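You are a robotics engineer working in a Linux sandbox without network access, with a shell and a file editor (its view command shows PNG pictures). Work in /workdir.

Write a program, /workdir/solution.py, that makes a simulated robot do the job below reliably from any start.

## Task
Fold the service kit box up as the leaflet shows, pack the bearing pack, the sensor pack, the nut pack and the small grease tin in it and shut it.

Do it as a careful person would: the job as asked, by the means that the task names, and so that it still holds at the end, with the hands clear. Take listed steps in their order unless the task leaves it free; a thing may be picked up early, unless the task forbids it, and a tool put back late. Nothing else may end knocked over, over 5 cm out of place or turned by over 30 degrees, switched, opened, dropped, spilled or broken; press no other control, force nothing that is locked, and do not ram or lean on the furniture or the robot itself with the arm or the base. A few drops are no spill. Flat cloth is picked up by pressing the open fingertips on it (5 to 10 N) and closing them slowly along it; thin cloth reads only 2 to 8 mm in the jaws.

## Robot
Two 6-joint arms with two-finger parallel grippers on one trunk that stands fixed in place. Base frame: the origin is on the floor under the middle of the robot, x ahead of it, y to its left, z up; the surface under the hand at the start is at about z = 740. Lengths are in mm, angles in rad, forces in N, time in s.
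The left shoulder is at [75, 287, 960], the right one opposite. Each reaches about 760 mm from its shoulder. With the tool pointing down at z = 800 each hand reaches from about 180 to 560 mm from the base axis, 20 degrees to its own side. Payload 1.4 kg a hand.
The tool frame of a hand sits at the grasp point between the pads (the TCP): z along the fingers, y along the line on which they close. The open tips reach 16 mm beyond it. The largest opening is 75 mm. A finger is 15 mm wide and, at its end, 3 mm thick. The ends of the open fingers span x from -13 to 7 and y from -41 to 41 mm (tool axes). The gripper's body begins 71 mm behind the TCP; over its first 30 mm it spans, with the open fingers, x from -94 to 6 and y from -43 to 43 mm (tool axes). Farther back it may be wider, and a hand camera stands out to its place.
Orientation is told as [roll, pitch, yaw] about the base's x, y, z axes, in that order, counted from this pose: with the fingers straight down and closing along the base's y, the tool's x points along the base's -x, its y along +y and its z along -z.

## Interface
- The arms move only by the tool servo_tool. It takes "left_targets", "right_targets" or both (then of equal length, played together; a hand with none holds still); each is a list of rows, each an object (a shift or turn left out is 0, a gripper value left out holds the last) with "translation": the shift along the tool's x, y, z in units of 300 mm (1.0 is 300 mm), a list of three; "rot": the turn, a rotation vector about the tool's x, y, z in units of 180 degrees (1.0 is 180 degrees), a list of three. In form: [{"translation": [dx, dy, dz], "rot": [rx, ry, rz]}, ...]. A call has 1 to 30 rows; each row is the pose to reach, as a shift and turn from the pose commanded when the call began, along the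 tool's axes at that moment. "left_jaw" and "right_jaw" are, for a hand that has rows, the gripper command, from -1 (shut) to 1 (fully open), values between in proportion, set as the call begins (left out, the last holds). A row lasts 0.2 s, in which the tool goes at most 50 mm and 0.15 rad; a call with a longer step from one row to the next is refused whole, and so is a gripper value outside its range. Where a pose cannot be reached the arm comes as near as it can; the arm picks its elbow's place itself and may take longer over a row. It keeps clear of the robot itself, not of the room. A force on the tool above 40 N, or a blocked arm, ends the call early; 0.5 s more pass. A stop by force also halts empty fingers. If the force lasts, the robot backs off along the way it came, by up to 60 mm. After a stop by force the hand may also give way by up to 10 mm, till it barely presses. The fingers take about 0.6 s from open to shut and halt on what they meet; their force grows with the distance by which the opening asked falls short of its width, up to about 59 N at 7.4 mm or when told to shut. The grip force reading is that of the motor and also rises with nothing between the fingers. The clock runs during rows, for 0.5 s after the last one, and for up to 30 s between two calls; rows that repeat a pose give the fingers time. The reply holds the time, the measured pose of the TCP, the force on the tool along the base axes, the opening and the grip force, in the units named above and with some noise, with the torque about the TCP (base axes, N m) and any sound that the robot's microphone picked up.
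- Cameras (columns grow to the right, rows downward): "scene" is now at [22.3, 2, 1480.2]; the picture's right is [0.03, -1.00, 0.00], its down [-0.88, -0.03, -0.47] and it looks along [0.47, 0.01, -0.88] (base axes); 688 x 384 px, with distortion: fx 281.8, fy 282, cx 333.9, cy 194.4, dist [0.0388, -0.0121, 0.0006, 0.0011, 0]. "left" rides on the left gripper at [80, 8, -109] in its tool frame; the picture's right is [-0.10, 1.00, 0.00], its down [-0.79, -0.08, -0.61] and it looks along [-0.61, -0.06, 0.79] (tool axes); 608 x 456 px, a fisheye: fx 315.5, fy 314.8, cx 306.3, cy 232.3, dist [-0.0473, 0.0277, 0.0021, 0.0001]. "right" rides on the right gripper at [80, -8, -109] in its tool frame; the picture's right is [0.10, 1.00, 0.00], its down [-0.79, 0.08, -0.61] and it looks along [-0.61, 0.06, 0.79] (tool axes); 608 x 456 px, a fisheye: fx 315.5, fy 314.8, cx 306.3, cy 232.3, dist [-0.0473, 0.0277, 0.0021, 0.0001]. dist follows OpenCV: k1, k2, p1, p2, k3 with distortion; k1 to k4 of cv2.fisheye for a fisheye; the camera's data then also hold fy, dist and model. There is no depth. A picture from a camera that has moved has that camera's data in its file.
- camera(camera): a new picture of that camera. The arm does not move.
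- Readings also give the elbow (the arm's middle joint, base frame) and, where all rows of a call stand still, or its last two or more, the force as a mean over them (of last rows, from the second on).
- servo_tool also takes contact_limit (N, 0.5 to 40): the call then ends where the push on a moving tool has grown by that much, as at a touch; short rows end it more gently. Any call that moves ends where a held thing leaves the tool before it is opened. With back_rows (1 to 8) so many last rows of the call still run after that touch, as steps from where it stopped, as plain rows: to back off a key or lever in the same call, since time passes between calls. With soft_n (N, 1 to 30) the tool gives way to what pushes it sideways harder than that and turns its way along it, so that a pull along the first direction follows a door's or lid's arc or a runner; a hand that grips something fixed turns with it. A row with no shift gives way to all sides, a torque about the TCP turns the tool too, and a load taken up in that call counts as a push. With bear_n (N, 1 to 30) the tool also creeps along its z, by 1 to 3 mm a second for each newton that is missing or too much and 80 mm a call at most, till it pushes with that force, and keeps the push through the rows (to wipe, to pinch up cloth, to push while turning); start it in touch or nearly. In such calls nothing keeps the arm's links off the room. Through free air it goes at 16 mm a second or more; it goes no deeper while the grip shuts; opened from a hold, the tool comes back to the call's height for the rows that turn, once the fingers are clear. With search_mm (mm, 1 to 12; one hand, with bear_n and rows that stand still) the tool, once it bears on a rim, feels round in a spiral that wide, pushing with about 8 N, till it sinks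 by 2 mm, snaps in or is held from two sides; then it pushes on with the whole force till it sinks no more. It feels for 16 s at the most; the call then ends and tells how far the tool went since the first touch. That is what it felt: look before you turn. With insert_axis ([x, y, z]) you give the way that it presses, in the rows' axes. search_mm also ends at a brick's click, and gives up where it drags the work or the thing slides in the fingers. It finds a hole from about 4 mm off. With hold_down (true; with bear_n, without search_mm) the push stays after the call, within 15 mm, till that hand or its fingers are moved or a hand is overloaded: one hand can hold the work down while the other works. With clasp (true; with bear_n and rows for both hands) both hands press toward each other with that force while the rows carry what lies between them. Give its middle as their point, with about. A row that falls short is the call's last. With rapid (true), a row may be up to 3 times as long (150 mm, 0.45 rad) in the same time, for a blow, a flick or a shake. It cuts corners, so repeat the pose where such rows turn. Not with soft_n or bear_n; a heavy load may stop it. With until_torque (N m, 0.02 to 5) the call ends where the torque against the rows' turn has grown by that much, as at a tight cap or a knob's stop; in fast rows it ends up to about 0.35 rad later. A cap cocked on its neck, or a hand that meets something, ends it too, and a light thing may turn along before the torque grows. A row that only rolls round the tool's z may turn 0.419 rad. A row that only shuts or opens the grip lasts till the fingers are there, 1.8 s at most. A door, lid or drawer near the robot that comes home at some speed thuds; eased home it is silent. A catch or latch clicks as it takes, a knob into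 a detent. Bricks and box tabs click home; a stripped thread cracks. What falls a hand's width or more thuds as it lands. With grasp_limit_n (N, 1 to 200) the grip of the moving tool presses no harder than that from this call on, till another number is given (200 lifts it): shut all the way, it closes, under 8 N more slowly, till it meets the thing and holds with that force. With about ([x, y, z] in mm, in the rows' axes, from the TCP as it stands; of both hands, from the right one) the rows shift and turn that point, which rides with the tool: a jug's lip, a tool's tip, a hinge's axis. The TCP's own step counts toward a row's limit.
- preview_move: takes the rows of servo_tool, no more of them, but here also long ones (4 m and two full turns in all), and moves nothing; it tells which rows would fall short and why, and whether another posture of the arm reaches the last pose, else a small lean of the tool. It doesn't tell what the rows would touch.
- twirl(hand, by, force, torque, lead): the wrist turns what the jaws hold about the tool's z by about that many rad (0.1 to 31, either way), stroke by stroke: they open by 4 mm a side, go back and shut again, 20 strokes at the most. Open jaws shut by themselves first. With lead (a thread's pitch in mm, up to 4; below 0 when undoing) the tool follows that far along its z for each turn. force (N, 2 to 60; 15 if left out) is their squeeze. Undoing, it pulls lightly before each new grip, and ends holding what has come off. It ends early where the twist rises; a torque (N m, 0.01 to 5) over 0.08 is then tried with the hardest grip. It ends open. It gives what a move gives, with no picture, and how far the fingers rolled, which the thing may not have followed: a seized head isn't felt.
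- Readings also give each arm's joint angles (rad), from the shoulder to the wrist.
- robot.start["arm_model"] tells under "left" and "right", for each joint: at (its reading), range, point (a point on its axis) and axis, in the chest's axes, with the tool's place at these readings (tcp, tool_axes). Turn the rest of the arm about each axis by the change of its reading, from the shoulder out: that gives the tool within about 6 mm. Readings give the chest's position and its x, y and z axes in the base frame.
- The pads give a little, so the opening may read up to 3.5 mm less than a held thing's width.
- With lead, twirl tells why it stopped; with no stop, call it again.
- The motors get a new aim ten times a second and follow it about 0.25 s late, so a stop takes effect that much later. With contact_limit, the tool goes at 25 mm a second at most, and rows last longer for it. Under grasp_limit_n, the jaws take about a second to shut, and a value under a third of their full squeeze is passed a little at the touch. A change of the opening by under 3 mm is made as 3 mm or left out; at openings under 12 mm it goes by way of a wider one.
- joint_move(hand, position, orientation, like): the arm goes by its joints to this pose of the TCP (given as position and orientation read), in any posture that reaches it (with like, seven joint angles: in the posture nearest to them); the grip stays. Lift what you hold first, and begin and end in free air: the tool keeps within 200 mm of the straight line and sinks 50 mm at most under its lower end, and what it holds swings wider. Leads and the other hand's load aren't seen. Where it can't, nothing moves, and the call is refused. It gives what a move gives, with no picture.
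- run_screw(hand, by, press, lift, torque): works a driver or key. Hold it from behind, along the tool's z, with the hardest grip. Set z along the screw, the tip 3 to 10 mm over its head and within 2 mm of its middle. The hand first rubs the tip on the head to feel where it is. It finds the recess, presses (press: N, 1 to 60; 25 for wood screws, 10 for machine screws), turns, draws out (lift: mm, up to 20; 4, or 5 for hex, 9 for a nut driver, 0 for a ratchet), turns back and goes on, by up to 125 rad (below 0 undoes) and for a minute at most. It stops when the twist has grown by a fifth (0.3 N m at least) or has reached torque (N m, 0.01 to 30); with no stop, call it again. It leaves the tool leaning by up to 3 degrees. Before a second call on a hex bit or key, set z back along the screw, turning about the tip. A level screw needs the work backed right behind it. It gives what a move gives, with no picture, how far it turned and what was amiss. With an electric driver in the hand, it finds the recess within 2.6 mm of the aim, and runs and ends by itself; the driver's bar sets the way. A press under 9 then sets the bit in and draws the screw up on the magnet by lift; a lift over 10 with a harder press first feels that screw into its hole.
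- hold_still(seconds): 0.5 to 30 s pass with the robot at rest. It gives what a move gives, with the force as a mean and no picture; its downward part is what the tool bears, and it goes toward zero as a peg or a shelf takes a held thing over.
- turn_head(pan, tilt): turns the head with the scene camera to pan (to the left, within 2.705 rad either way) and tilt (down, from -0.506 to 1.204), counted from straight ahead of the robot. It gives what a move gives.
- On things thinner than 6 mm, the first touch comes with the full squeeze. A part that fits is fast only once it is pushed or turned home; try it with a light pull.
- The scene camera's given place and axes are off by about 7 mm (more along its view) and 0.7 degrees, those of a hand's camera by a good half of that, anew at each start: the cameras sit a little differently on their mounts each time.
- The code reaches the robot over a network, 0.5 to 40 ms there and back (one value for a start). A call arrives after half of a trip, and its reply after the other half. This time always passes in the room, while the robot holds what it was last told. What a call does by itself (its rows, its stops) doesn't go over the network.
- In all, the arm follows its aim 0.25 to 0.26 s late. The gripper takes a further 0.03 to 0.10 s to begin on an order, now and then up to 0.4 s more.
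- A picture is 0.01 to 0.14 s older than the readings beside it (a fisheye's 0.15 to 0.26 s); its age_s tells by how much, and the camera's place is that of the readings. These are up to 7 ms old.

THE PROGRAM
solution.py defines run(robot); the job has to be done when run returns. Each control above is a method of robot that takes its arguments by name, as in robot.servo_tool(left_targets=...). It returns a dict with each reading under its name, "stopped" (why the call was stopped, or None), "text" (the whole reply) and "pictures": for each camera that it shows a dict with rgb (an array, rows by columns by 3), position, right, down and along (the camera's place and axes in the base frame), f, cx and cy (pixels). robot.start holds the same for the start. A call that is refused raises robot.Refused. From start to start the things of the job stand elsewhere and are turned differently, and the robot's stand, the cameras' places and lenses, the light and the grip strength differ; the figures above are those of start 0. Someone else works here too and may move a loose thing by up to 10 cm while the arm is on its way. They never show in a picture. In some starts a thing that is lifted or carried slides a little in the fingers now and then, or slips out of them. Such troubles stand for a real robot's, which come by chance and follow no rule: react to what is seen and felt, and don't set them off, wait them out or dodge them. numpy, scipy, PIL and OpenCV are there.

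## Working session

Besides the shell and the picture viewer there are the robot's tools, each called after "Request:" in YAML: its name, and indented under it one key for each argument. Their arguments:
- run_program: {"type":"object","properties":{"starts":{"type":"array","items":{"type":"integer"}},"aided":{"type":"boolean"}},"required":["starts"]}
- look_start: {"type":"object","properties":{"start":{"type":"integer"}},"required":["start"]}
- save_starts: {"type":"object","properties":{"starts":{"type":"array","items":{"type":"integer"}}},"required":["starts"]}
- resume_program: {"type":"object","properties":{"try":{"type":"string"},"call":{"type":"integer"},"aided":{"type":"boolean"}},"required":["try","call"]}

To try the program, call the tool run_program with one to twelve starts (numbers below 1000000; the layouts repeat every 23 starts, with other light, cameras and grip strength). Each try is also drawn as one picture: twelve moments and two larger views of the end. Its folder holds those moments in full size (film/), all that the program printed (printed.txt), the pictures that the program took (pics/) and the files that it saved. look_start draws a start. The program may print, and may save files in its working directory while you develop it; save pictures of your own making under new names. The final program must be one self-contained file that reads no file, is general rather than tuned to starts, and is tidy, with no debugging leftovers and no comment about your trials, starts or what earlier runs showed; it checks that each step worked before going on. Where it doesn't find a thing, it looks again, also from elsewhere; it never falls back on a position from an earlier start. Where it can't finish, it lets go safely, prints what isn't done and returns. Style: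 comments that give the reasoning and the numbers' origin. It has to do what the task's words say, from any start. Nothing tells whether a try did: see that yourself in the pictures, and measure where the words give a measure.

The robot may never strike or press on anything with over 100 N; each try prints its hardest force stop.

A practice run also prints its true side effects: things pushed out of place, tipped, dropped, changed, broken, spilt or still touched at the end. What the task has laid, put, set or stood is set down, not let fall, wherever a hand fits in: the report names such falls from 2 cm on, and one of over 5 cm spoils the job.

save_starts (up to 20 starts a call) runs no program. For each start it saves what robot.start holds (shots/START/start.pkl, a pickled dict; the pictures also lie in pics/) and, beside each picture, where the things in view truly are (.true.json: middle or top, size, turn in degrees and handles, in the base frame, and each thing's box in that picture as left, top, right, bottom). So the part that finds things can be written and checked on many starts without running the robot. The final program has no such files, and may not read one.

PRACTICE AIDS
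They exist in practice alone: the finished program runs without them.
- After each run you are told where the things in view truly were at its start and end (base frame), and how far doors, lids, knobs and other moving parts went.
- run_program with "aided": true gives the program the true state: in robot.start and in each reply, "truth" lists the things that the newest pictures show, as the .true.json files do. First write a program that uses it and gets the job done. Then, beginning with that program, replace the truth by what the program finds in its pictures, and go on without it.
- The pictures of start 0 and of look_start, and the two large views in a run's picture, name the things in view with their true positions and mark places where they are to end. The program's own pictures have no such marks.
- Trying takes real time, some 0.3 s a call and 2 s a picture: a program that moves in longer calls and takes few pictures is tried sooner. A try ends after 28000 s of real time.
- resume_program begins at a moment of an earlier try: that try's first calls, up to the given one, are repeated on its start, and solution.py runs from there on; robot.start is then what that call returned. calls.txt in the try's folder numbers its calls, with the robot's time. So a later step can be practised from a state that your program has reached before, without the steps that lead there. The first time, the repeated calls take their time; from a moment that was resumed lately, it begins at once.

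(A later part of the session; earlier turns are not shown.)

Request:
run_program:
  starts: [0]
  aided: true

```text
start 0: the program ran to its end; ended at 14 s after 16 calls; force stops 0; side effects: none; picture: runs/004_start0/film.png
truly, at the start (base frame, mm): service kit box middle [415.0, 151.0, 741.0], turned 14.0 degrees; bearing pack middle [307.0, -151.0, 749.0], turned -67.0 degrees; service kit box inside top [415.0, 153.0, 743.0], turned 14.0 degrees; sensor pack middle [399.0, -339.0, 749.0], turned 152.0 degrees; nut pack middle [581.0, -71.0, 749.0], turned 156.0 degrees; small grease tin middle [476.0, -195.0, 749.0], turned 170.0 degrees; service kit box left side middle [302.0, 122.0, 741.0], turned to 0.0 degrees (shut 90.0, open 0.0); service kit box left front ear middle [328.0, 22.0, 741.0], turned to -0.0 degrees (shut 90.0, open 0.0); service kit box left back ear middle [277.0, 220.0, 741.0], turned to 0.0 degrees (shut 90.0, open 0.0); service kit box front wall middle [441.0, 52.0, 741.0], turned to -0.0 degrees (shut 90.0, open 0.0); service kit box wall top middle [448.0, 24.0, 741.0], turned to -0.0 degrees (shut 90.0, open 0.0); service kit box inner wall middle [455.0, -4.0, 741.0], turned to -0.0 degrees (shut 90.0, open 0.0); service kit box back wall middle [390.0, 250.0, 741.0], turned to -0.0 degrees (shut 90.0, open 0.0); service kit box left lid wing middle [262.0, 320.0, 741.0], turned to 0.0 degrees (shut 90.0, open 0.0); service kit box lid middle [366.0, 344.0, 741.0], turned to 0.0 degrees (shut 90.0, open 0.0); service kit box right side middle [529.0, 180.0, 741.0], turned to 0.0 degrees (shut 90.0, open 0.0)
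truly, at the end (base frame, mm): service kit box middle [415.0, 151.0, 741.0], turned 14.0 degrees; bearing pack middle [307.0, -151.0, 749.0], turned -67.0 degrees; service kit box inside top [415.0, 153.0, 743.0], turned 14.0 degrees; sensor pack middle [399.0, -339.0, 749.0], turned 152.0 degrees; nut pack middle [581.0, -71.0, 749.0], turned 156.0 degrees; small grease tin middle [476.0, -195.0, 749.0], turned 170.0 degrees; service kit box back wall middle [390.0, 250.0, 741.0], turned to -0.0 degrees (shut 90.0, open 0.0); service kit box right back ear middle [503.0, 279.0, 741.0], turned to 0.0 degrees (shut 90.0, open 0.0); service kit box right side middle [529.0, 180.0, 741.0], turned to 0.0 degrees (shut 90.0, open 0.0); service kit box lid middle [366.0, 344.0, 741.0], turned to 0.0 degrees (shut 90.0, open 0.0); service kit box left back ear middle [277.0, 220.0, 741.0], turned to 0.0 degrees (shut 90.0, open 0.0); service kit box right lid wing middle [468.0, 373.0, 741.0], turned to 0.0 degrees (shut 90.0, open 0.0); service kit box left side middle [302.0, 122.0, 741.0], turned to 0.0 degrees (shut 90.0, open 0.0); service kit box front wall middle [441.0, 52.0, 741.0], turned to -0.0 degrees (shut 90.0, open 0.0); service kit box right front ear middle [554.0, 81.0, 741.0], turned to -0.0 degrees (shut 90.0, open 0.0); service kit box wall top middle [448.0, 24.0, 741.0], turned to -0.0 degrees (shut 90.0, open 0.0)
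truly, parts that move: service kit box left side turns from 90 (shut) to 0 (open) degrees: 0 at the start, 0 to 0 on the way, 0 at the end; service kit box left front ear turns from 90 (shut) to 0 (open) degrees: -0 at the start, -0 to -0 on the way, -0 at the end; service kit box left back ear turns from 90 (shut) to 0 (open) degrees: 0 at the start, 0 to 0 on the way, 0 at the end; service kit box front wall turns from 90 (shut) to 0 (open) degrees: -0 at the start, -0 to -0 on the way, -0 at the end; service kit box wall top turns from 90 (shut) to 0 (open) degrees: -0 at the start, -0 to -0 on the way, -0 at the end; service kit box inner wall turns from 90 (shut) to 0 (open) degrees: -0 at the start, -0 to -0 on the way, -0 at the end; service kit box back wall turns from 90 (shut) to 0 (open) degrees: -0 at the start, -0 to -0 on the way, -0 at the end; service kit box left lid wing turns from 90 (shut) to 0 (open) degrees: 0 at the start, 0 to 0 on the way, 0 at the end
size": [156.0, 116.0], "yaw": 14.0}, {"name": "sensor pack", "centre": [399.0, -339.0, 749.0], "size": [36.0, 70.0, 18.0], "yaw": 152.0, "tilt": 0, "foot_top_z": [740.0, 758.0]}, {"name": "nut pack", "centre": [581.0, -71.0, 749.0], "size": [40.0, 56.0, 18.0], "yaw": 156.0, "tilt": 0, "foot_top_z": [740.0, 758.0]}, {"name": "small grease tin", "centre": [476.0, -195.0, 749.0], "size": [43.0, 43.0, 18.0], "yaw": 170.0, "tilt": 0, "foot_top_z": [740.0, 758.0]}, {"name": "service kit box back wall", "centre": [390.0, 250.0, 741.0], "moves": "turns", "axis": [0.97, 0.25, 0.0], "pivot": [396.0, 225.0, 741.0], "now": -0.0, "shut_open": [90.0, 0.0]}, {"name": "service kit box right back ear", "centre": [503.0, 279.0, 741.0], "handles": [[494.0, 299.0, 741.0]], "moves": "turns", "axis": [0.97, 0.25, 0.0],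 "pivot": [511.0, 251.0, 741.0], "now": 0.0, "shut_open": [90.0, 0.0]}, {"name": "service kit box right side", "centre": [529.0, 180.0, 741.0], "moves": "turns", "axis": [0.25, -0.97, 0.0], "pivot": [504.0, 174.0, 741.0], "now": 0.0, "shut_open": [90.0, 0.0]}, {"name": "service kit box lid", "centre": [366.0, 344.0, 741.0], "moves": "turns", "axis": [0.97, 0.25, 0.0], "pivot": [384.0, 274.0, 741.0], "now": 0.0, "shut_open": [90.0, 0.0]}, {"name": "service kit box left back ear", "centre": [277.0, 220.0, 741.0], "handles": [[281.0, 244.0, 741.0]], "moves": "turns", "axis": [0.97, 0.25, 0.0], "pivot": [283.0, 192.0, 741.0], "now": 0.0, "shut_open": [90.0, 0.0]}, {"name": "service kit box right lid wing", "centre": [468.0, 373.0, 741.0], "handles": [[480.0, 389.0, 741.0]], "moves": "turns", "axis": [0.25, -0.97, 0.0], "pivot": [450.0, 366.0, 741.0], "now": 0.0, "shut_open": [90.0, 0.0]}, {"name": "service kit box left side", "centre": [302.0, 122.0, 741.0], "moves": "turns", "axis": [-0.25, 0.97, 0.0], "pivot": [327.0, 128.0, 741.0], "now": 0.0, "shut_open": [90.0, 0.0]}, {"name": "service kit box front wall", "centre": [441.0, 52.0, 741.0], "moves": "turns", "axis": [-0.97, -0.25, 0.0], "pivot": [435.0, 77.0, 741.0], "now": -0.0, "shut_open": [90.0, 0.0]}, {"name": "service kit box right front ear", "centre": [554.0, 81.0, 741.0], "handles": [[556.0, 58.0, 741.0]], "moves": "turns", "axis": [-0.97, -0.25, 0.0], "pivot": [548.0, 109.0, 741.0], "now": -0.0, "shut_open": [90.0, 0.0]}, {"name": "service kit box wall top", "centre": [448.0, 24.0, 741.0], "moves": "turns", "axis": [-0.97, -0.25, 0.0], "pivot": [447.0, 27.0, 741.0], "now": -0.0, "shut_open": [90.0, 0.0]}]
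```

```bash
cd /workdir; ls -R runs/004_start0; cat runs/004_start0/calls.txt | cut -c1-200; grep -v '^\[{"name' runs/004_start0/printed.txt | cut -c1-400 | head -120
```

```text
runs/004_start0:
calls.txt
film
film.png
pics
printed.txt
solution.py

runs/004_start0/film:
00_0s.png
01_0s.png
02_5s.png
03_5s.png
04_5s.png
05_5s.png
06_11s.png
07_11s.png
08_11s.png
09_11s.png
10_14s.png
11_14s.png

runs/004_start0/pics:
000_left.json
000_left.png
000_right.json
000_right.png
000_scene.json
000_scene.png
004_scene.json
004_scene.png
006_left.json
006_left.png
008_left.json
008_left.png
010_left.json
010_left.png
013_left.json
013_left.png
015_left.json
015_left.png
017_left.json
017_left.png
1 2.1 s servo_tool
2 3.7 s servo_tool
3 4.9 s turn_head
4 5.0 s camera
5 7.1 s servo_tool
6 7.1 s camera
7 8.3 s servo_tool
8 8.3 s camera
9 9.3 s servo_tool
10 9.3 s camera
11 10.8 s servo_tool
12 10.9 s camera
13 12.2 s servo_tool
14 12.3 s camera
15 14.0 s servo_tool
16 14.1 s camera
/workdir/runs/004_start0 ['.link', 'solution.py', 'printed.txt', 'pics'] 3.13.15 (main, Aug  5 2026, 12:25:43) [GCC 15.3.0] ['Refused', '_answer', '_n', 'start']
CMD left [ 300.  420. 1050.] [0. 0. 0.]
time_s: 2.1
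left_position: [289.3, 341.0, 1033.5]
left_orientation: [0.005, -0.003, 0.0]
left_contact_force: [-1.3, -1.7, -0.6]
left_torque: [-0.01, -0.01, 0.02]
left_opening: 74.9
left_gripper_force: 0.0
left_joint angles: [-0.147, 0.03, 0.0, 1.581, 1.525, 1.574, -0.147]
left_elbow: [88.0, 304.0, 1224.0]
left hand out of reach, approached as far as the arm can: row 8 (row 8: joint 4 at its end (1 is at the shoulder); short by 11.0 mm and 0.0 rad)
right_position: [300.5, -146.4, 997.0]
right_orientation: [0.005, 0.0, 0.0]
right_contact_force: [-0.2, 0.0, 0.2]
right_torque: [0.0, 0.03, 0.03]
right_opening: 74.9
right_gripper_force: 0.1
right_joint angles: [0.492, 0.194, 0.0, 1.545, 1.4, 1.566, 0.492]
right_elbow: [122.0, -266.0, 1219.1]
left joints allow a turn about the tool's z of: [1.396, -1.745]
chest position: [-0.0, 0.0, 960.0]
chest axes: [[1.0, 0.0, 0.0], [0.0, 1.0, 0.0], [0.0, 0.0, 1.0]]
head pan, tilt: [0.03, 1.08]
['stopped', 'text', 'time_s', 'left_position', 'left_orientation', 'left_contact_force', 'left_torque', 'left_opening', 'left_gripper_force', 'left_joint angles', 'left_elbow', 'left hand out of reach, approached as far as the arm can', 'right_position', 'right_orientation', 'right_contact_force', 'right_torque', 'right_opening', 'right_gripper_force', 'right_joint angles', 'right_elbow', "left jo
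CMD right [ 300. -330. 1050.] [0. 0. 0.]
time_s: 3.7
left_position: [288.9, 341.0, 1033.5]
left_orientation: [0.005, -0.002, 0.0]
left_contact_force: [0.2, 0.1, -0.5]
left_torque: [0.02, 0.0, 0.01]
left_opening: 74.9
left_gripper_force: 0.0
left_joint angles: [-0.148, 0.03, 0.0, 1.581, 1.527, 1.574, -0.147]
left_elbow: [88.0, 304.0, 1224.0]
right_position: [302.0, -283.6, 1031.4]
right_orientation: [-0.003, 0.002, -0.002]
right_contact_force: [0.9, -0.4, 0.6]
right_torque: [-0.03, -0.03, -0.05]
right_opening: 74.9
right_gripper_force: 0.1
right_joint angles: [0.059, 0.073, 0.0, 1.545, 1.525, 1.574, 0.059]
right_elbow: [99.0, -298.2, 1223.0]
right hand out of reach, approached as far as the arm can: row 5 (row 5: joint 4 at its end (1 is at the shoulder); short by 18.0 mm and 0.0 rad)
right joints allow a turn about the tool's z of: [1.745, -1.92]
chest position: [-0.0, 0.0, 960.0]
chest axes: [[1.0, 0.0, 0.0], [0.0, 1.0, 0.0], [0.0, 0.0, 1.0]]
head pan, tilt: [0.03, 1.08]
['stopped', 'text', 'time_s', 'left_position', 'left_orientation', 'left_contact_force', 'left_torque', 'left_opening', 'left_gripper_force', 'left_joint angles', 'left_elbow', 'right_position', 'right_orientation', 'right_contact_force', 'right_torque', 'right_opening', 'right_gripper_force', 'right_joint angles', 'right_elbow', 'right hand out of reach, approached as far as the arm can', "right 
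taken
CMD left [ 450.  200. 1000.] [ 0.  -0.5  0. ]
time_s: 7.1
left_position: [436.0, 124.0, 985.3]
left_orientation: [0.0, -0.492, -0.005]
left_contact_force: [-2.7, 1.3, -0.8]
left_torque: [0.01, 0.06, -0.02]
left_opening: 74.9
left_gripper_force: 0.2
left_joint angles: [0.482, 0.29, 0.0, 1.496, 0.911, 1.789, 0.428]
left_elbow: [145.0, 256.0, 1213.0]
right_position: [301.9, -283.6, 1031.4]
right_orientation: [-0.003, 0.003, -0.002]
right_contact_force: [0.2, 0.0, -0.1]
right_torque: [-0.03, 0.01, -0.01]
right_opening: 74.9
right_gripper_force: 0.0
right_joint angles: [0.059, 0.073, 0.0, 1.545, 1.527, 1.574, 0.061]
right_elbow: [99.0, -298.2, 1223.0]
left joints allow a turn about the tool's z of: [2.618, -1.571]
chest position: [-0.0, 0.0, 960.0]
chest axes: [[1.0, 0.0, 0.0], [0.0, 1.0, 0.0], [0.0, 0.0, 1.0]]
head pan, tilt: [0.3, 0.951]
['stopped', 'text', 'time_s', 'left_position', 'left_orientation', 'left_contact_force', 'left_torque', 'left_opening', 'left_gripper_force', 'left_joint angles', 'left_elbow', 'right_position', 'right_orientation', 'right_contact_force', 'right_torque', 'right_opening', 'right_gripper_force', 'right_joint angles', 'right_elbow', "left joints allow a turn about the tool's z of", 'chest position', 
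taken
CMD left [520. 180. 950.] [ 0.  -0.5  0. ]
time_s: 8.3
left_position: [507.5, 102.7, 936.7]
left_orientation: [0.005, -0.499, -0.004]
left_contact_force: [-3.6, 2.7, -1.7]
left_torque: [0.03, 0.0, 0.02]
left_opening: 74.9
left_gripper_force: 0.0
left_joint angles: [0.454, 0.593, 0.0, 1.251, 0.843, 1.784, 0.401]
left_elbow: [211.0, 227.0, 1178.9]
right_position: [301.9, -283.7, 1031.4]
right_orientation: [-0.003, 0.003, -0.002]
right_contact_force: [0.1, 0.3, 0.2]
right_torque: [-0.02, 0.0, 0.0]
right_opening: 74.9
right_gripper_force: 0.0
right_joint angles: [0.058, 0.073, 0.0, 1.545, 1.527, 1.574, 0.061]
right_elbow: [99.0, -298.2, 1223.0]
left joints allow a turn about the tool's z of: [2.443, -1.571]
chest position: [-0.0, 0.0, 960.0]
chest axes: [[1.0, 0.0, 0.0], [0.0, 1.0, 0.0], [0.0, 0.0, 1.0]]
head pan, tilt: [0.3, 0.951]
['stopped', 'text', 'time_s', 'left_position', 'left_orientation', 'left_contact_force', 'left_torque', 'left_opening', 'left_gripper_force', 'left_joint angles', 'left_elbow', 'right_position', 'right_orientation', 'right_contact_force', 'right_torque', 'right_opening', 'right_gripper_force', 'right_joint angles', 'right_elbow', "left joints allow a turn about the tool's z of", 'chest position', 
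taken
CMD left [560. 180. 900.] [ 0.  -0.4  0. ]
time_s: 9.3
left_position: [547.4, 102.4, 885.6]
left_orientation: [0.003, -0.401, -0.002]
left_contact_force: [-5.2, 1.5, -1.8]
left_torque: [0.01, -0.01, 0.02]
left_opening: 74.9
left_gripper_force: 0.0
left_joint angles: [0.405, 0.887, 0.0, 0.934, 0.951, 1.728, 0.374]
left_elbow: [266.1, 212.1, 1127.0]
right_position: [301.9, -283.7, 1031.4]
right_orientation: [-0.003, 0.003, -0.002]
right_contact_force: [0.5, 0.1, -0.4]
right_torque: [-0.05, -0.03, 0.0]
right_opening: 74.9
right_gripper_force: 0.1
right_joint angles: [0.058, 0.073, 0.0, 1.545, 1.527, 1.574, 0.061]
right_elbow: [99.0, -298.2, 1223.0]
left joints allow a turn about the tool's z of: [2.443, -1.571]
chest position: [-0.0, 0.0, 960.0]
chest axes: [[1.0, 0.0, 0.0], [0.0, 1.0, 0.0], [0.0, 0.0, 1.0]]
head pan, tilt: [0.3, 0.951]
```

View /workdir/runs/004_start0/film.png

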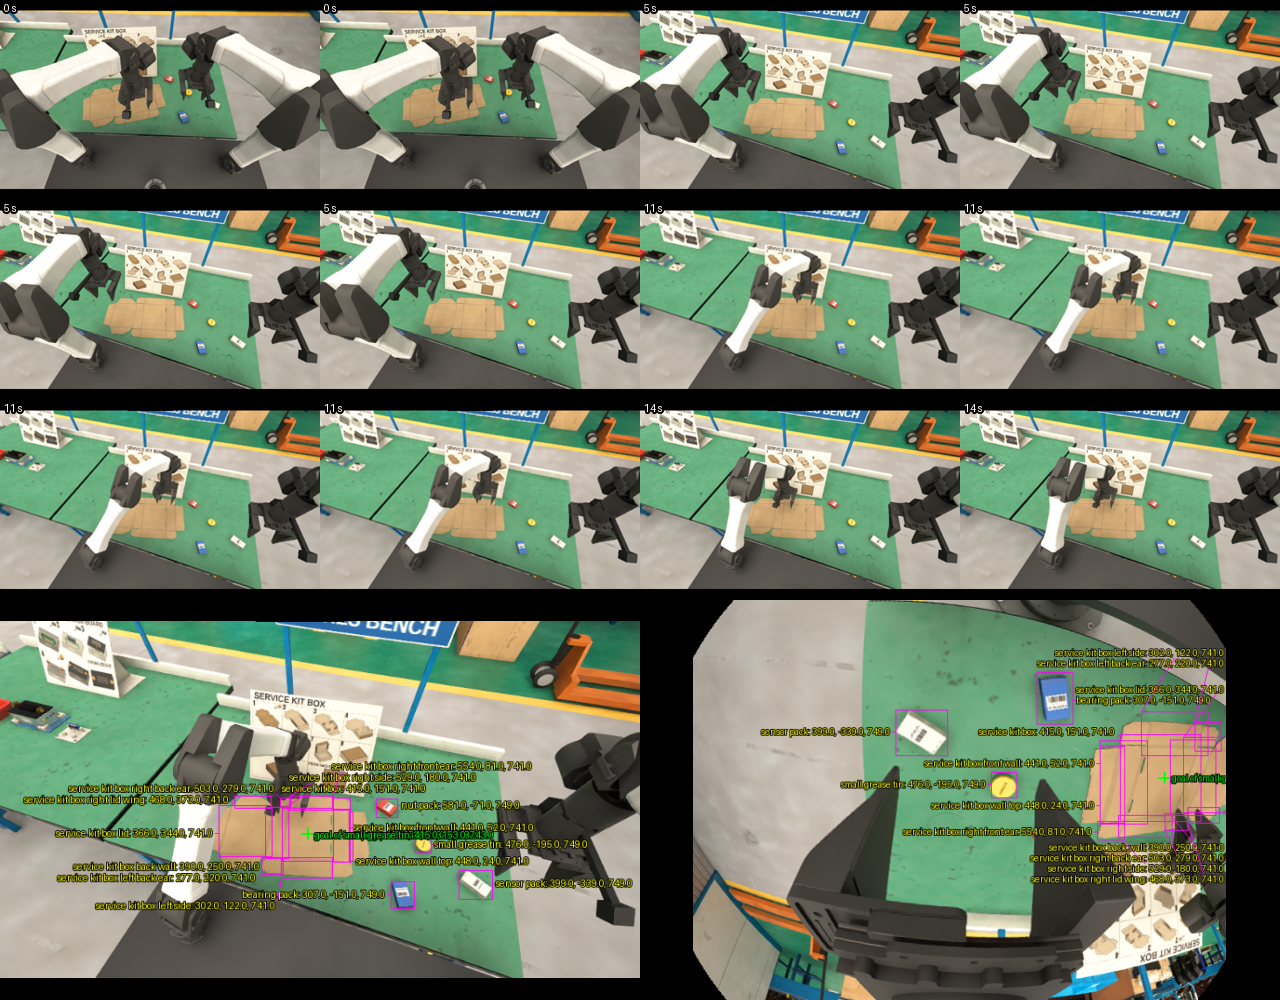

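```bash
cd /workdir; python3 -c "
from PIL import Image
fs=['006','008','010','013','015','017']
M=Image.new('RGB',(608*3,456*2))
for i,f in enumerate(fs): M.paste(Image.open(f'runs/004_start0/pics/{f}_left.png').rotate(180),(608*(i%3),456*(i//3)))
M.save('pics/m1.png')
"
```

```text
(no output)
```

View /workdir/pics/m1.png

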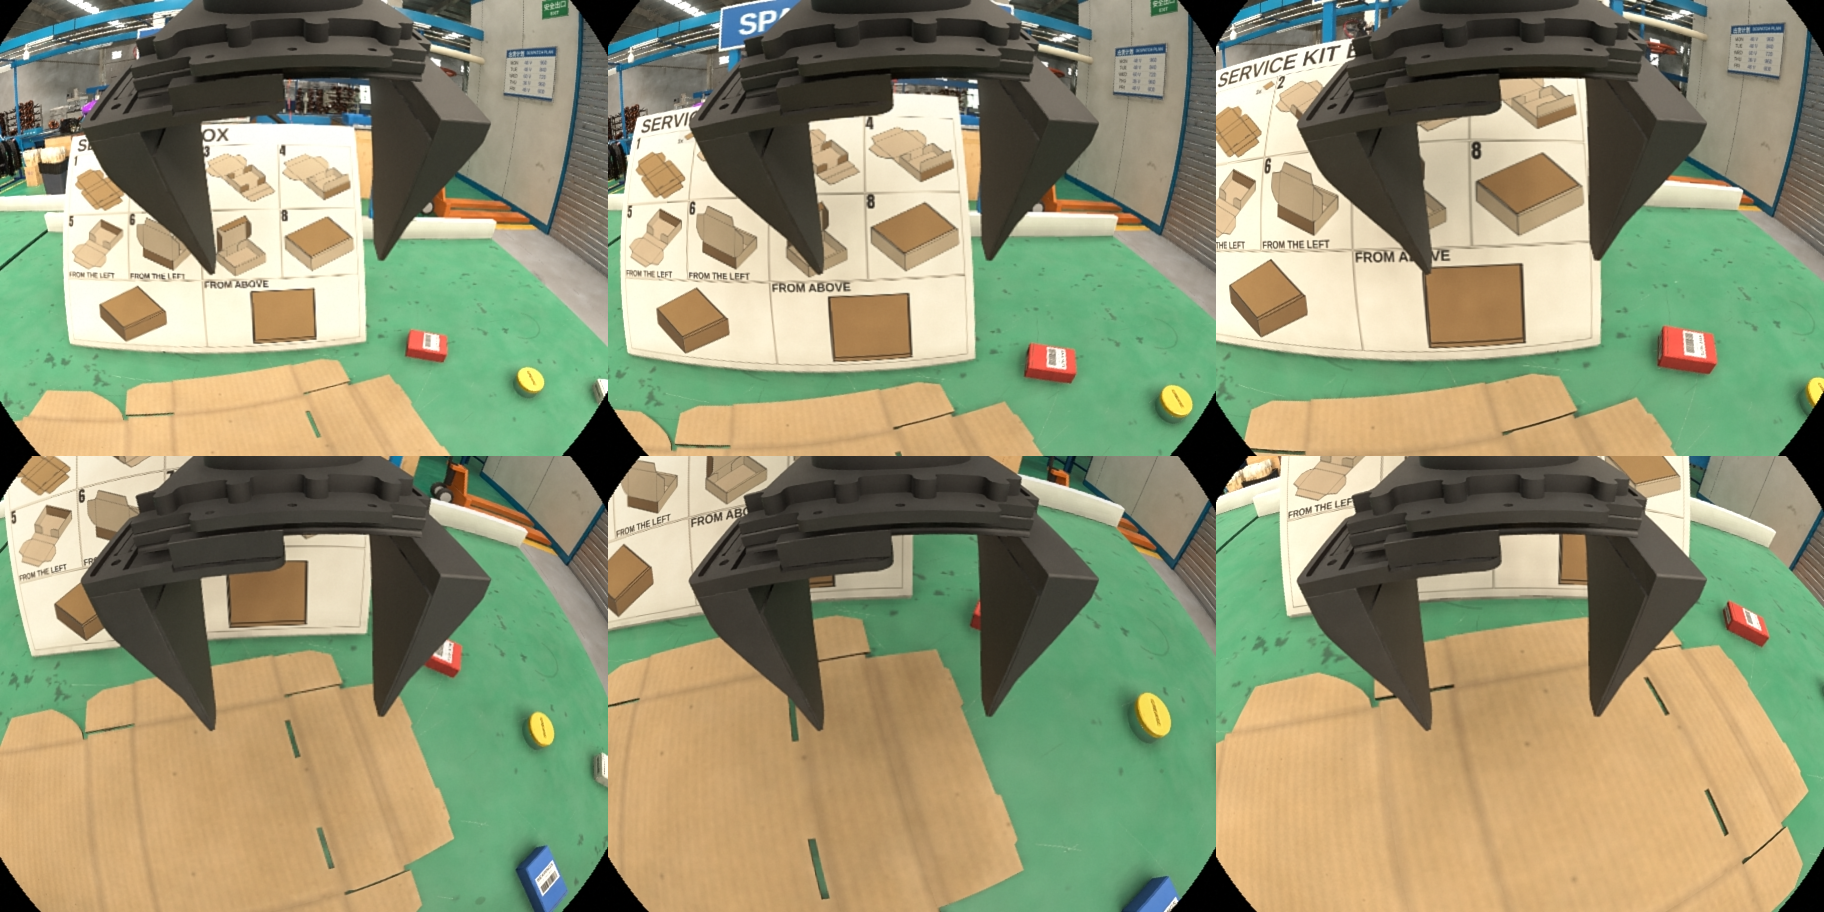

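```bash
cd /workdir; cat > solution.py <<'E'
import numpy as np, os, sys, json, pickle
from scipy.spatial.transform import Rotation as Rot
R0=np.diag([-1.,1,-1])
def Rof(o): return Rot.from_euler('xyz',o).as_matrix()@R0
def run(robot):
    s=robot.start
    cmd={h:(np.array(s[h+'_position']),Rof(s[h+'_orientation'])) for h in('left','right')}
    def mv(h,p,R,**k):
        p0,Ra=cmd[h]; p=np.array(p,float)
        d=Ra.T@(p-p0); rv=Rot.from_matrix(Ra.T@R).as_rotvec()
        n=int(max(np.linalg.norm(d)/35,np.linalg.norm(rv)/0.12))+1
        rows=[dict(translation=list(d*(i+1)/n/300),rot=list(rv*(i+1)/n/np.pi)) for i in range(n)]
        r=robot.servo_tool(**{h+'_targets':rows},**k)
        cmd[h]=(p,R)
        print('CMD',h,p, Rot.from_matrix(R@R0).as_euler('xyz').round(3),r[h+'_position'],r[h+'_orientation'],r[h+'_joint angles'],[k for k in r if 'reach' in k],r['stopped'])
        return r
    def cam(c):
        robot.hold_still(seconds=0.5)
        r=robot.camera(camera=c)
    mv('right',[300,-300,980],Rof([0,0,0]))
    mv('left',[450,200,1000],Rof([0,-0.9,0]))
    cam('left')
    mv('left',[560,240,1030],Rof([0,-1.0,0]))
    cam('left')
    mv('left',[620,270,1040],Rof([0,-0.9,0]))
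    cam('left')
    mv('left',[620,170,1040],Rof([0,-0.9,0]))
    cam('left')
    mv('left',[620,90,1040],Rof([0,-0.9,0]))
    cam('left')
    mv('left',[600,100,960],Rof([0,-0.9,0]))
    cam('left')
    mv('left',[600,250,960],Rof([0,-0.9,0]))
    cam('left')
    mv('left',[500,150,930],Rof([0,0.,0]))
    cam('left')
    mv('left',[500,120,830],Rof([0,0.3,0]))
    cam('left')
    mv('left',[480,300,830],Rof([0,0.3,0]))
    cam('left')
    mv('left',[400,300,830],Rof([0,0.3,0]))
    cam('left')
    mv('left',[400,60,830],Rof([0,0.3,0]))
    cam('left')
    mv('left',[450,0,790],Rof([0,0.3,0]),left_jaw=-1)
    cam('left')
E
```

```text
(no output)
```

Request:
run_program:
  starts: [0]

```text
start 0: the program ran to its end; ended at 34 s after 40 calls; force stops 0; side effects: none; picture: runs/005_start0/film.png
truly, at the start (base frame, mm): service kit box middle [415.0, 151.0, 741.0], turned 14.0 degrees; bearing pack middle [307.0, -151.0, 749.0], turned -67.0 degrees; service kit box inside top [415.0, 153.0, 743.0], turned 14.0 degrees; sensor pack middle [399.0, -339.0, 749.0], turned 152.0 degrees; nut pack middle [581.0, -71.0, 749.0], turned 156.0 degrees; small grease tin middle [476.0, -195.0, 749.0], turned 170.0 degrees; service kit box left side middle [302.0, 122.0, 741.0], turned to 0.0 degrees (shut 90.0, open 0.0); service kit box left front ear middle [328.0, 22.0, 741.0], turned to -0.0 degrees (shut 90.0, open 0.0); service kit box left back ear middle [277.0, 220.0, 741.0], turned to 0.0 degrees (shut 90.0, open 0.0); service kit box front wall middle [441.0, 52.0, 741.0], turned to -0.0 degrees (shut 90.0, open 0.0); service kit box wall top middle [448.0, 24.0, 741.0], turned to -0.0 degrees (shut 90.0, open 0.0); service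 kit box inner wall middle [455.0, -4.0, 741.0], turned to -0.0 degrees (shut 90.0, open 0.0); service kit box back wall middle [390.0, 250.0, 741.0], turned to -0.0 degrees (shut 90.0, open 0.0); service kit box left lid wing middle [262.0, 320.0, 741.0], turned to 0.0 degrees (shut 90.0, open 0.0); service kit box lid middle [366.0, 344.0, 741.0], turned to 0.0 degrees (shut 90.0, open 0.0); service kit box right side middle [529.0, 180.0, 741.0], turned to 0.0 degrees (shut 90.0, open 0.0)
truly, at the end (base frame, mm): service kit box middle [415.0, 151.0, 741.0], turned 14.0 degrees; bearing pack middle [307.0, -151.0, 749.0], turned -67.0 degrees; service kit box inside top [415.0, 153.0, 743.0], turned 14.0 degrees; sensor pack middle [399.0, -339.0, 749.0], turned 152.0 degrees; nut pack middle [581.0, -71.0, 749.0], turned 156.0 degrees; small grease tin middle [476.0, -195.0, 749.0], turned 170.0 degrees; service kit box wall top middle [448.0, 24.0, 741.0], turned to -0.0 degrees (shut 90.0, open 0.0); service kit box front wall middle [441.0, 52.0, 741.0], turned to -0.0 degrees (shut 90.0, open 0.0); service kit box inner wall middle [455.0, -4.0, 741.0], turned to -0.0 degrees (shut 90.0, open 0.0); service kit box right front ear middle [554.0, 81.0, 741.0], turned to -0.0 degrees (shut 90.0, open 0.0); service kit box right side middle [529.0, 180.0, 741.0], turned to 0.0 degrees (shut 90.0, open 0.0); service kit box left front ear middle [328.0, 22.0, 741.0], turned to -0.0 degrees (shut 90.0, open 0.0); service kit box left side middle [302.0, 122.0, 741.0], turned to 0.0 degrees (shut 90.0, open 0.0); service kit box back wall middle [390.0, 250.0, 741.0], turned to -0.0 degrees (shut 90.0, open 0.0); service kit box right back ear middle [503.0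, 279.0, 741.0], turned to 0.0 degrees (shut 90.0, open 0.0); leaflet middle [682.0, 230.0, 873.0], turned -84.0 degrees
truly, parts that move: service kit box left side turns from 90 (shut) to 0 (open) degrees: 0 at the start, 0 to 0 on the way, 0 at the end; service kit box left front ear turns from 90 (shut) to 0 (open) degrees: -0 at the start, -0 to -0 on the way, -0 at the end; service kit box left back ear turns from 90 (shut) to 0 (open) degrees: 0 at the start, 0 to 0 on the way, 0 at the end; service kit box front wall turns from 90 (shut) to 0 (open) degrees: -0 at the start, -0 to -0 on the way, -0 at the end; service kit box wall top turns from 90 (shut) to 0 (open) degrees: -0 at the start, -0 to -0 on the way, -0 at the end; service kit box inner wall turns from 90 (shut) to 0 (open) degrees: -0 at the start, -0 to -0 on the way, -0 at the end; service kit box back wall turns from 90 (shut) to 0 (open) degrees: -0 at the start, -0 to -0 on the way, -0 at the end; service kit box left lid wing turns from 90 (shut) to 0 (open) degrees: 0 at the start, 0 to 0 on the way, 0 at the end
CMD right [ 300. -300.  980.] [0. 0. 0.] [299.4, -300.2, 980.5] [-0.003, 0.003, -0.002] [0.002, 0.047, 0.0, 1.777, 1.323, 1.574, 0.003] [] None
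CMD left [ 450.  200. 1000.] [ 0.  -0.9  0. ] [450.1, 196.9, 999.2] [0.004, -0.895, 0.0] [0.346, -0.075, 0.0, 2.035, 0.318, 1.843, 0.223] [] None
CMD left [ 560.  240. 1030.] [ 0. -1.  0.] [557.3, 238.3, 1029.1] [0.0, -0.995, 0.002] [0.161, 0.204, 0.0, 1.691, 0.257, 1.707, 0.089] [] None
CMD left [ 620.  270. 1040.] [ 0.  -0.9  0. ] [618.0, 267.8, 1040.6] [-0.007, -0.903, 0.009] [0.07, 0.506, 0.0, 1.173, 0.562, 1.627, 0.049] [] None
CMD left [ 620.  170. 1040.] [ 0.  -0.9  0. ] [618.8, 170.9, 1040.7] [-0.009, -0.904, 0.005] [0.274, 0.595, 0.0, 1.03, 0.63, 1.782, 0.176] [] None
CMD left [ 620.   90. 1040.] [ 0.  -0.9  0. ] [619.9, 90.9, 1041.0] [-0.002, -0.902, 0.0] [0.429, 0.791, 0.0, 0.693, 0.803, 1.902, 0.276] [] None
CMD left [600. 100. 960.] [ 0.  -0.9  0. ] [602.5, 100.8, 955.0] [0.003, -0.892, -0.001] [0.426, 0.642, 0.0, 1.281, 0.375, 1.902, 0.278] [] None
CMD left [600. 250. 960.] [ 0.  -0.9  0. ] [600.8, 249.1, 956.1] [0.003, -0.892, 0.001] [0.117, 0.464, 0.0, 1.564, 0.225, 1.667, 0.075] [] None
CMD left [500. 150. 930.] [0. 0. 0.] [509.7, 166.4, 932.2] [0.003, -0.12, -0.005] [0.276, 1.004, 0.0, 0.508, 1.515, 1.607, 0.269] ['left hand out of reach, approached as far as the arm can'] None
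CMD left [500. 120. 830.] [0.  0.3 0. ] [509.7, 162.9, 922.8] [-0.004, -0.101, -0.004] [0.279, 1.03, 0.0, 0.497, 1.515, 1.595, 0.274] ['left hand out of reach, approached as far as the arm can'] None
CMD left [480. 300. 830.] [0.  0.3 0. ] [490.7, 340.0, 910.8] [0.0, -0.087, 0.002] [-0.087, 0.766, 0.0, 1.03, 1.258, 1.564, -0.086] [] None
CMD left [400. 300. 830.] [0.  0.3 0. ] [418.1, 342.0, 879.7] [0.001, -0.085, 0.002] [-0.106, 0.478, 0.0, 1.62, 0.958, 1.564, -0.105] [] None
CMD left [400.  60. 830.] [0.  0.3 0. ] [415.4, 102.7, 881.3] [-0.008, -0.091, -0.003] [0.471, 0.639, 0.0, 1.361, 1.058, 1.604, 0.468] [] None
CMD left [450.   0. 790.] [0.  0.3 0. ] [479.5, 44.3, 868.2] [-0.005, -0.101, 0.003] [0.518, 1.122, 0.0, 0.541, 1.388, 1.616, 0.518] [] None
```

```bash
cd /workdir; python3 -c "
from PIL import Image
import glob
fs=sorted(glob.glob('runs/005_start0/pics/*_left.png'))[1:7]
M=Image.new('RGB',(608*3,456*2))
for i,f in enumerate(fs): M.paste(Image.open(f).rotate(180),(608*(i%3),456*(i//3)))
M.save('pics/m1.png')
"
```

```text
(no output)
```

View /workdir/pics/m1.png

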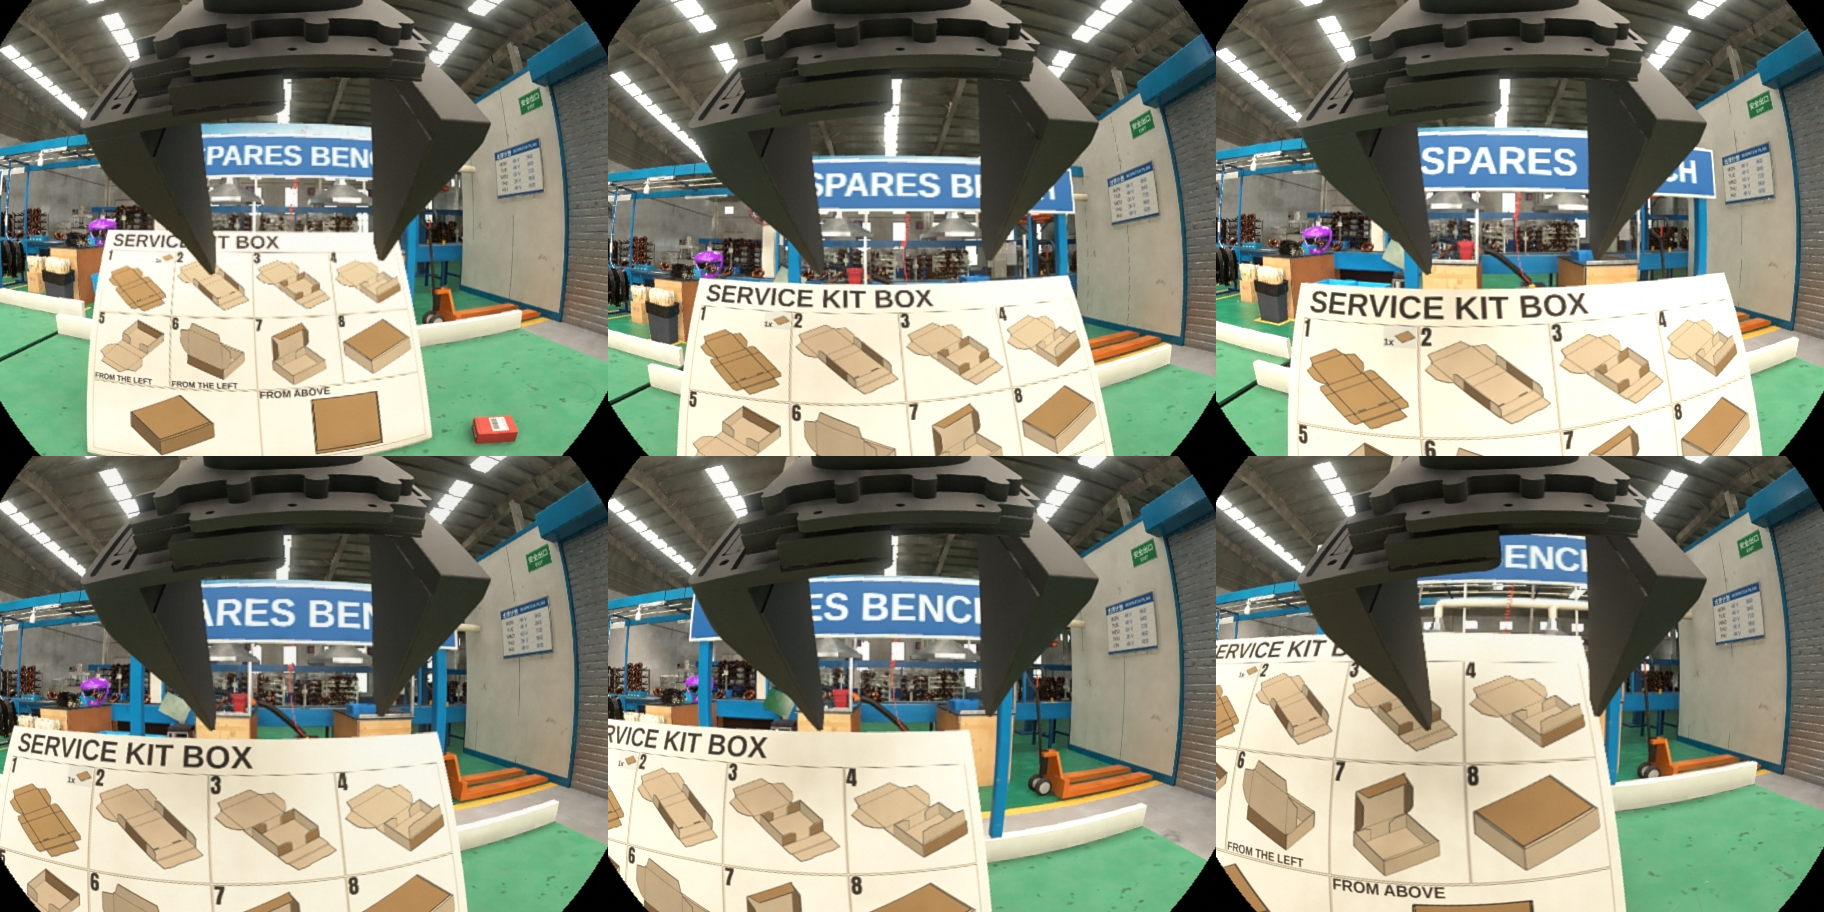

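```bash
cd /workdir; python3 -c "
from PIL import Image
import glob
fs=sorted(glob.glob('runs/005_start0/pics/*_left.png'))[1:8]
I=[Image.open(f).rotate(180) for f in fs]
M=Image.new('RGB',(1600,1150),'white')
M.paste(I[3].crop((0,295,480,425)).resize((1600,433),Image.LANCZOS),(0,0))
M.paste(I[5].crop((0,280,410,440)).resize((1000,390),Image.LANCZOS),(600,440))
M.paste(I[6].crop((60,180,400,450)).resize((680,540),Image.LANCZOS),(0,600))
M.save('pics/m1.png')
"
```

```text
(no output)
```

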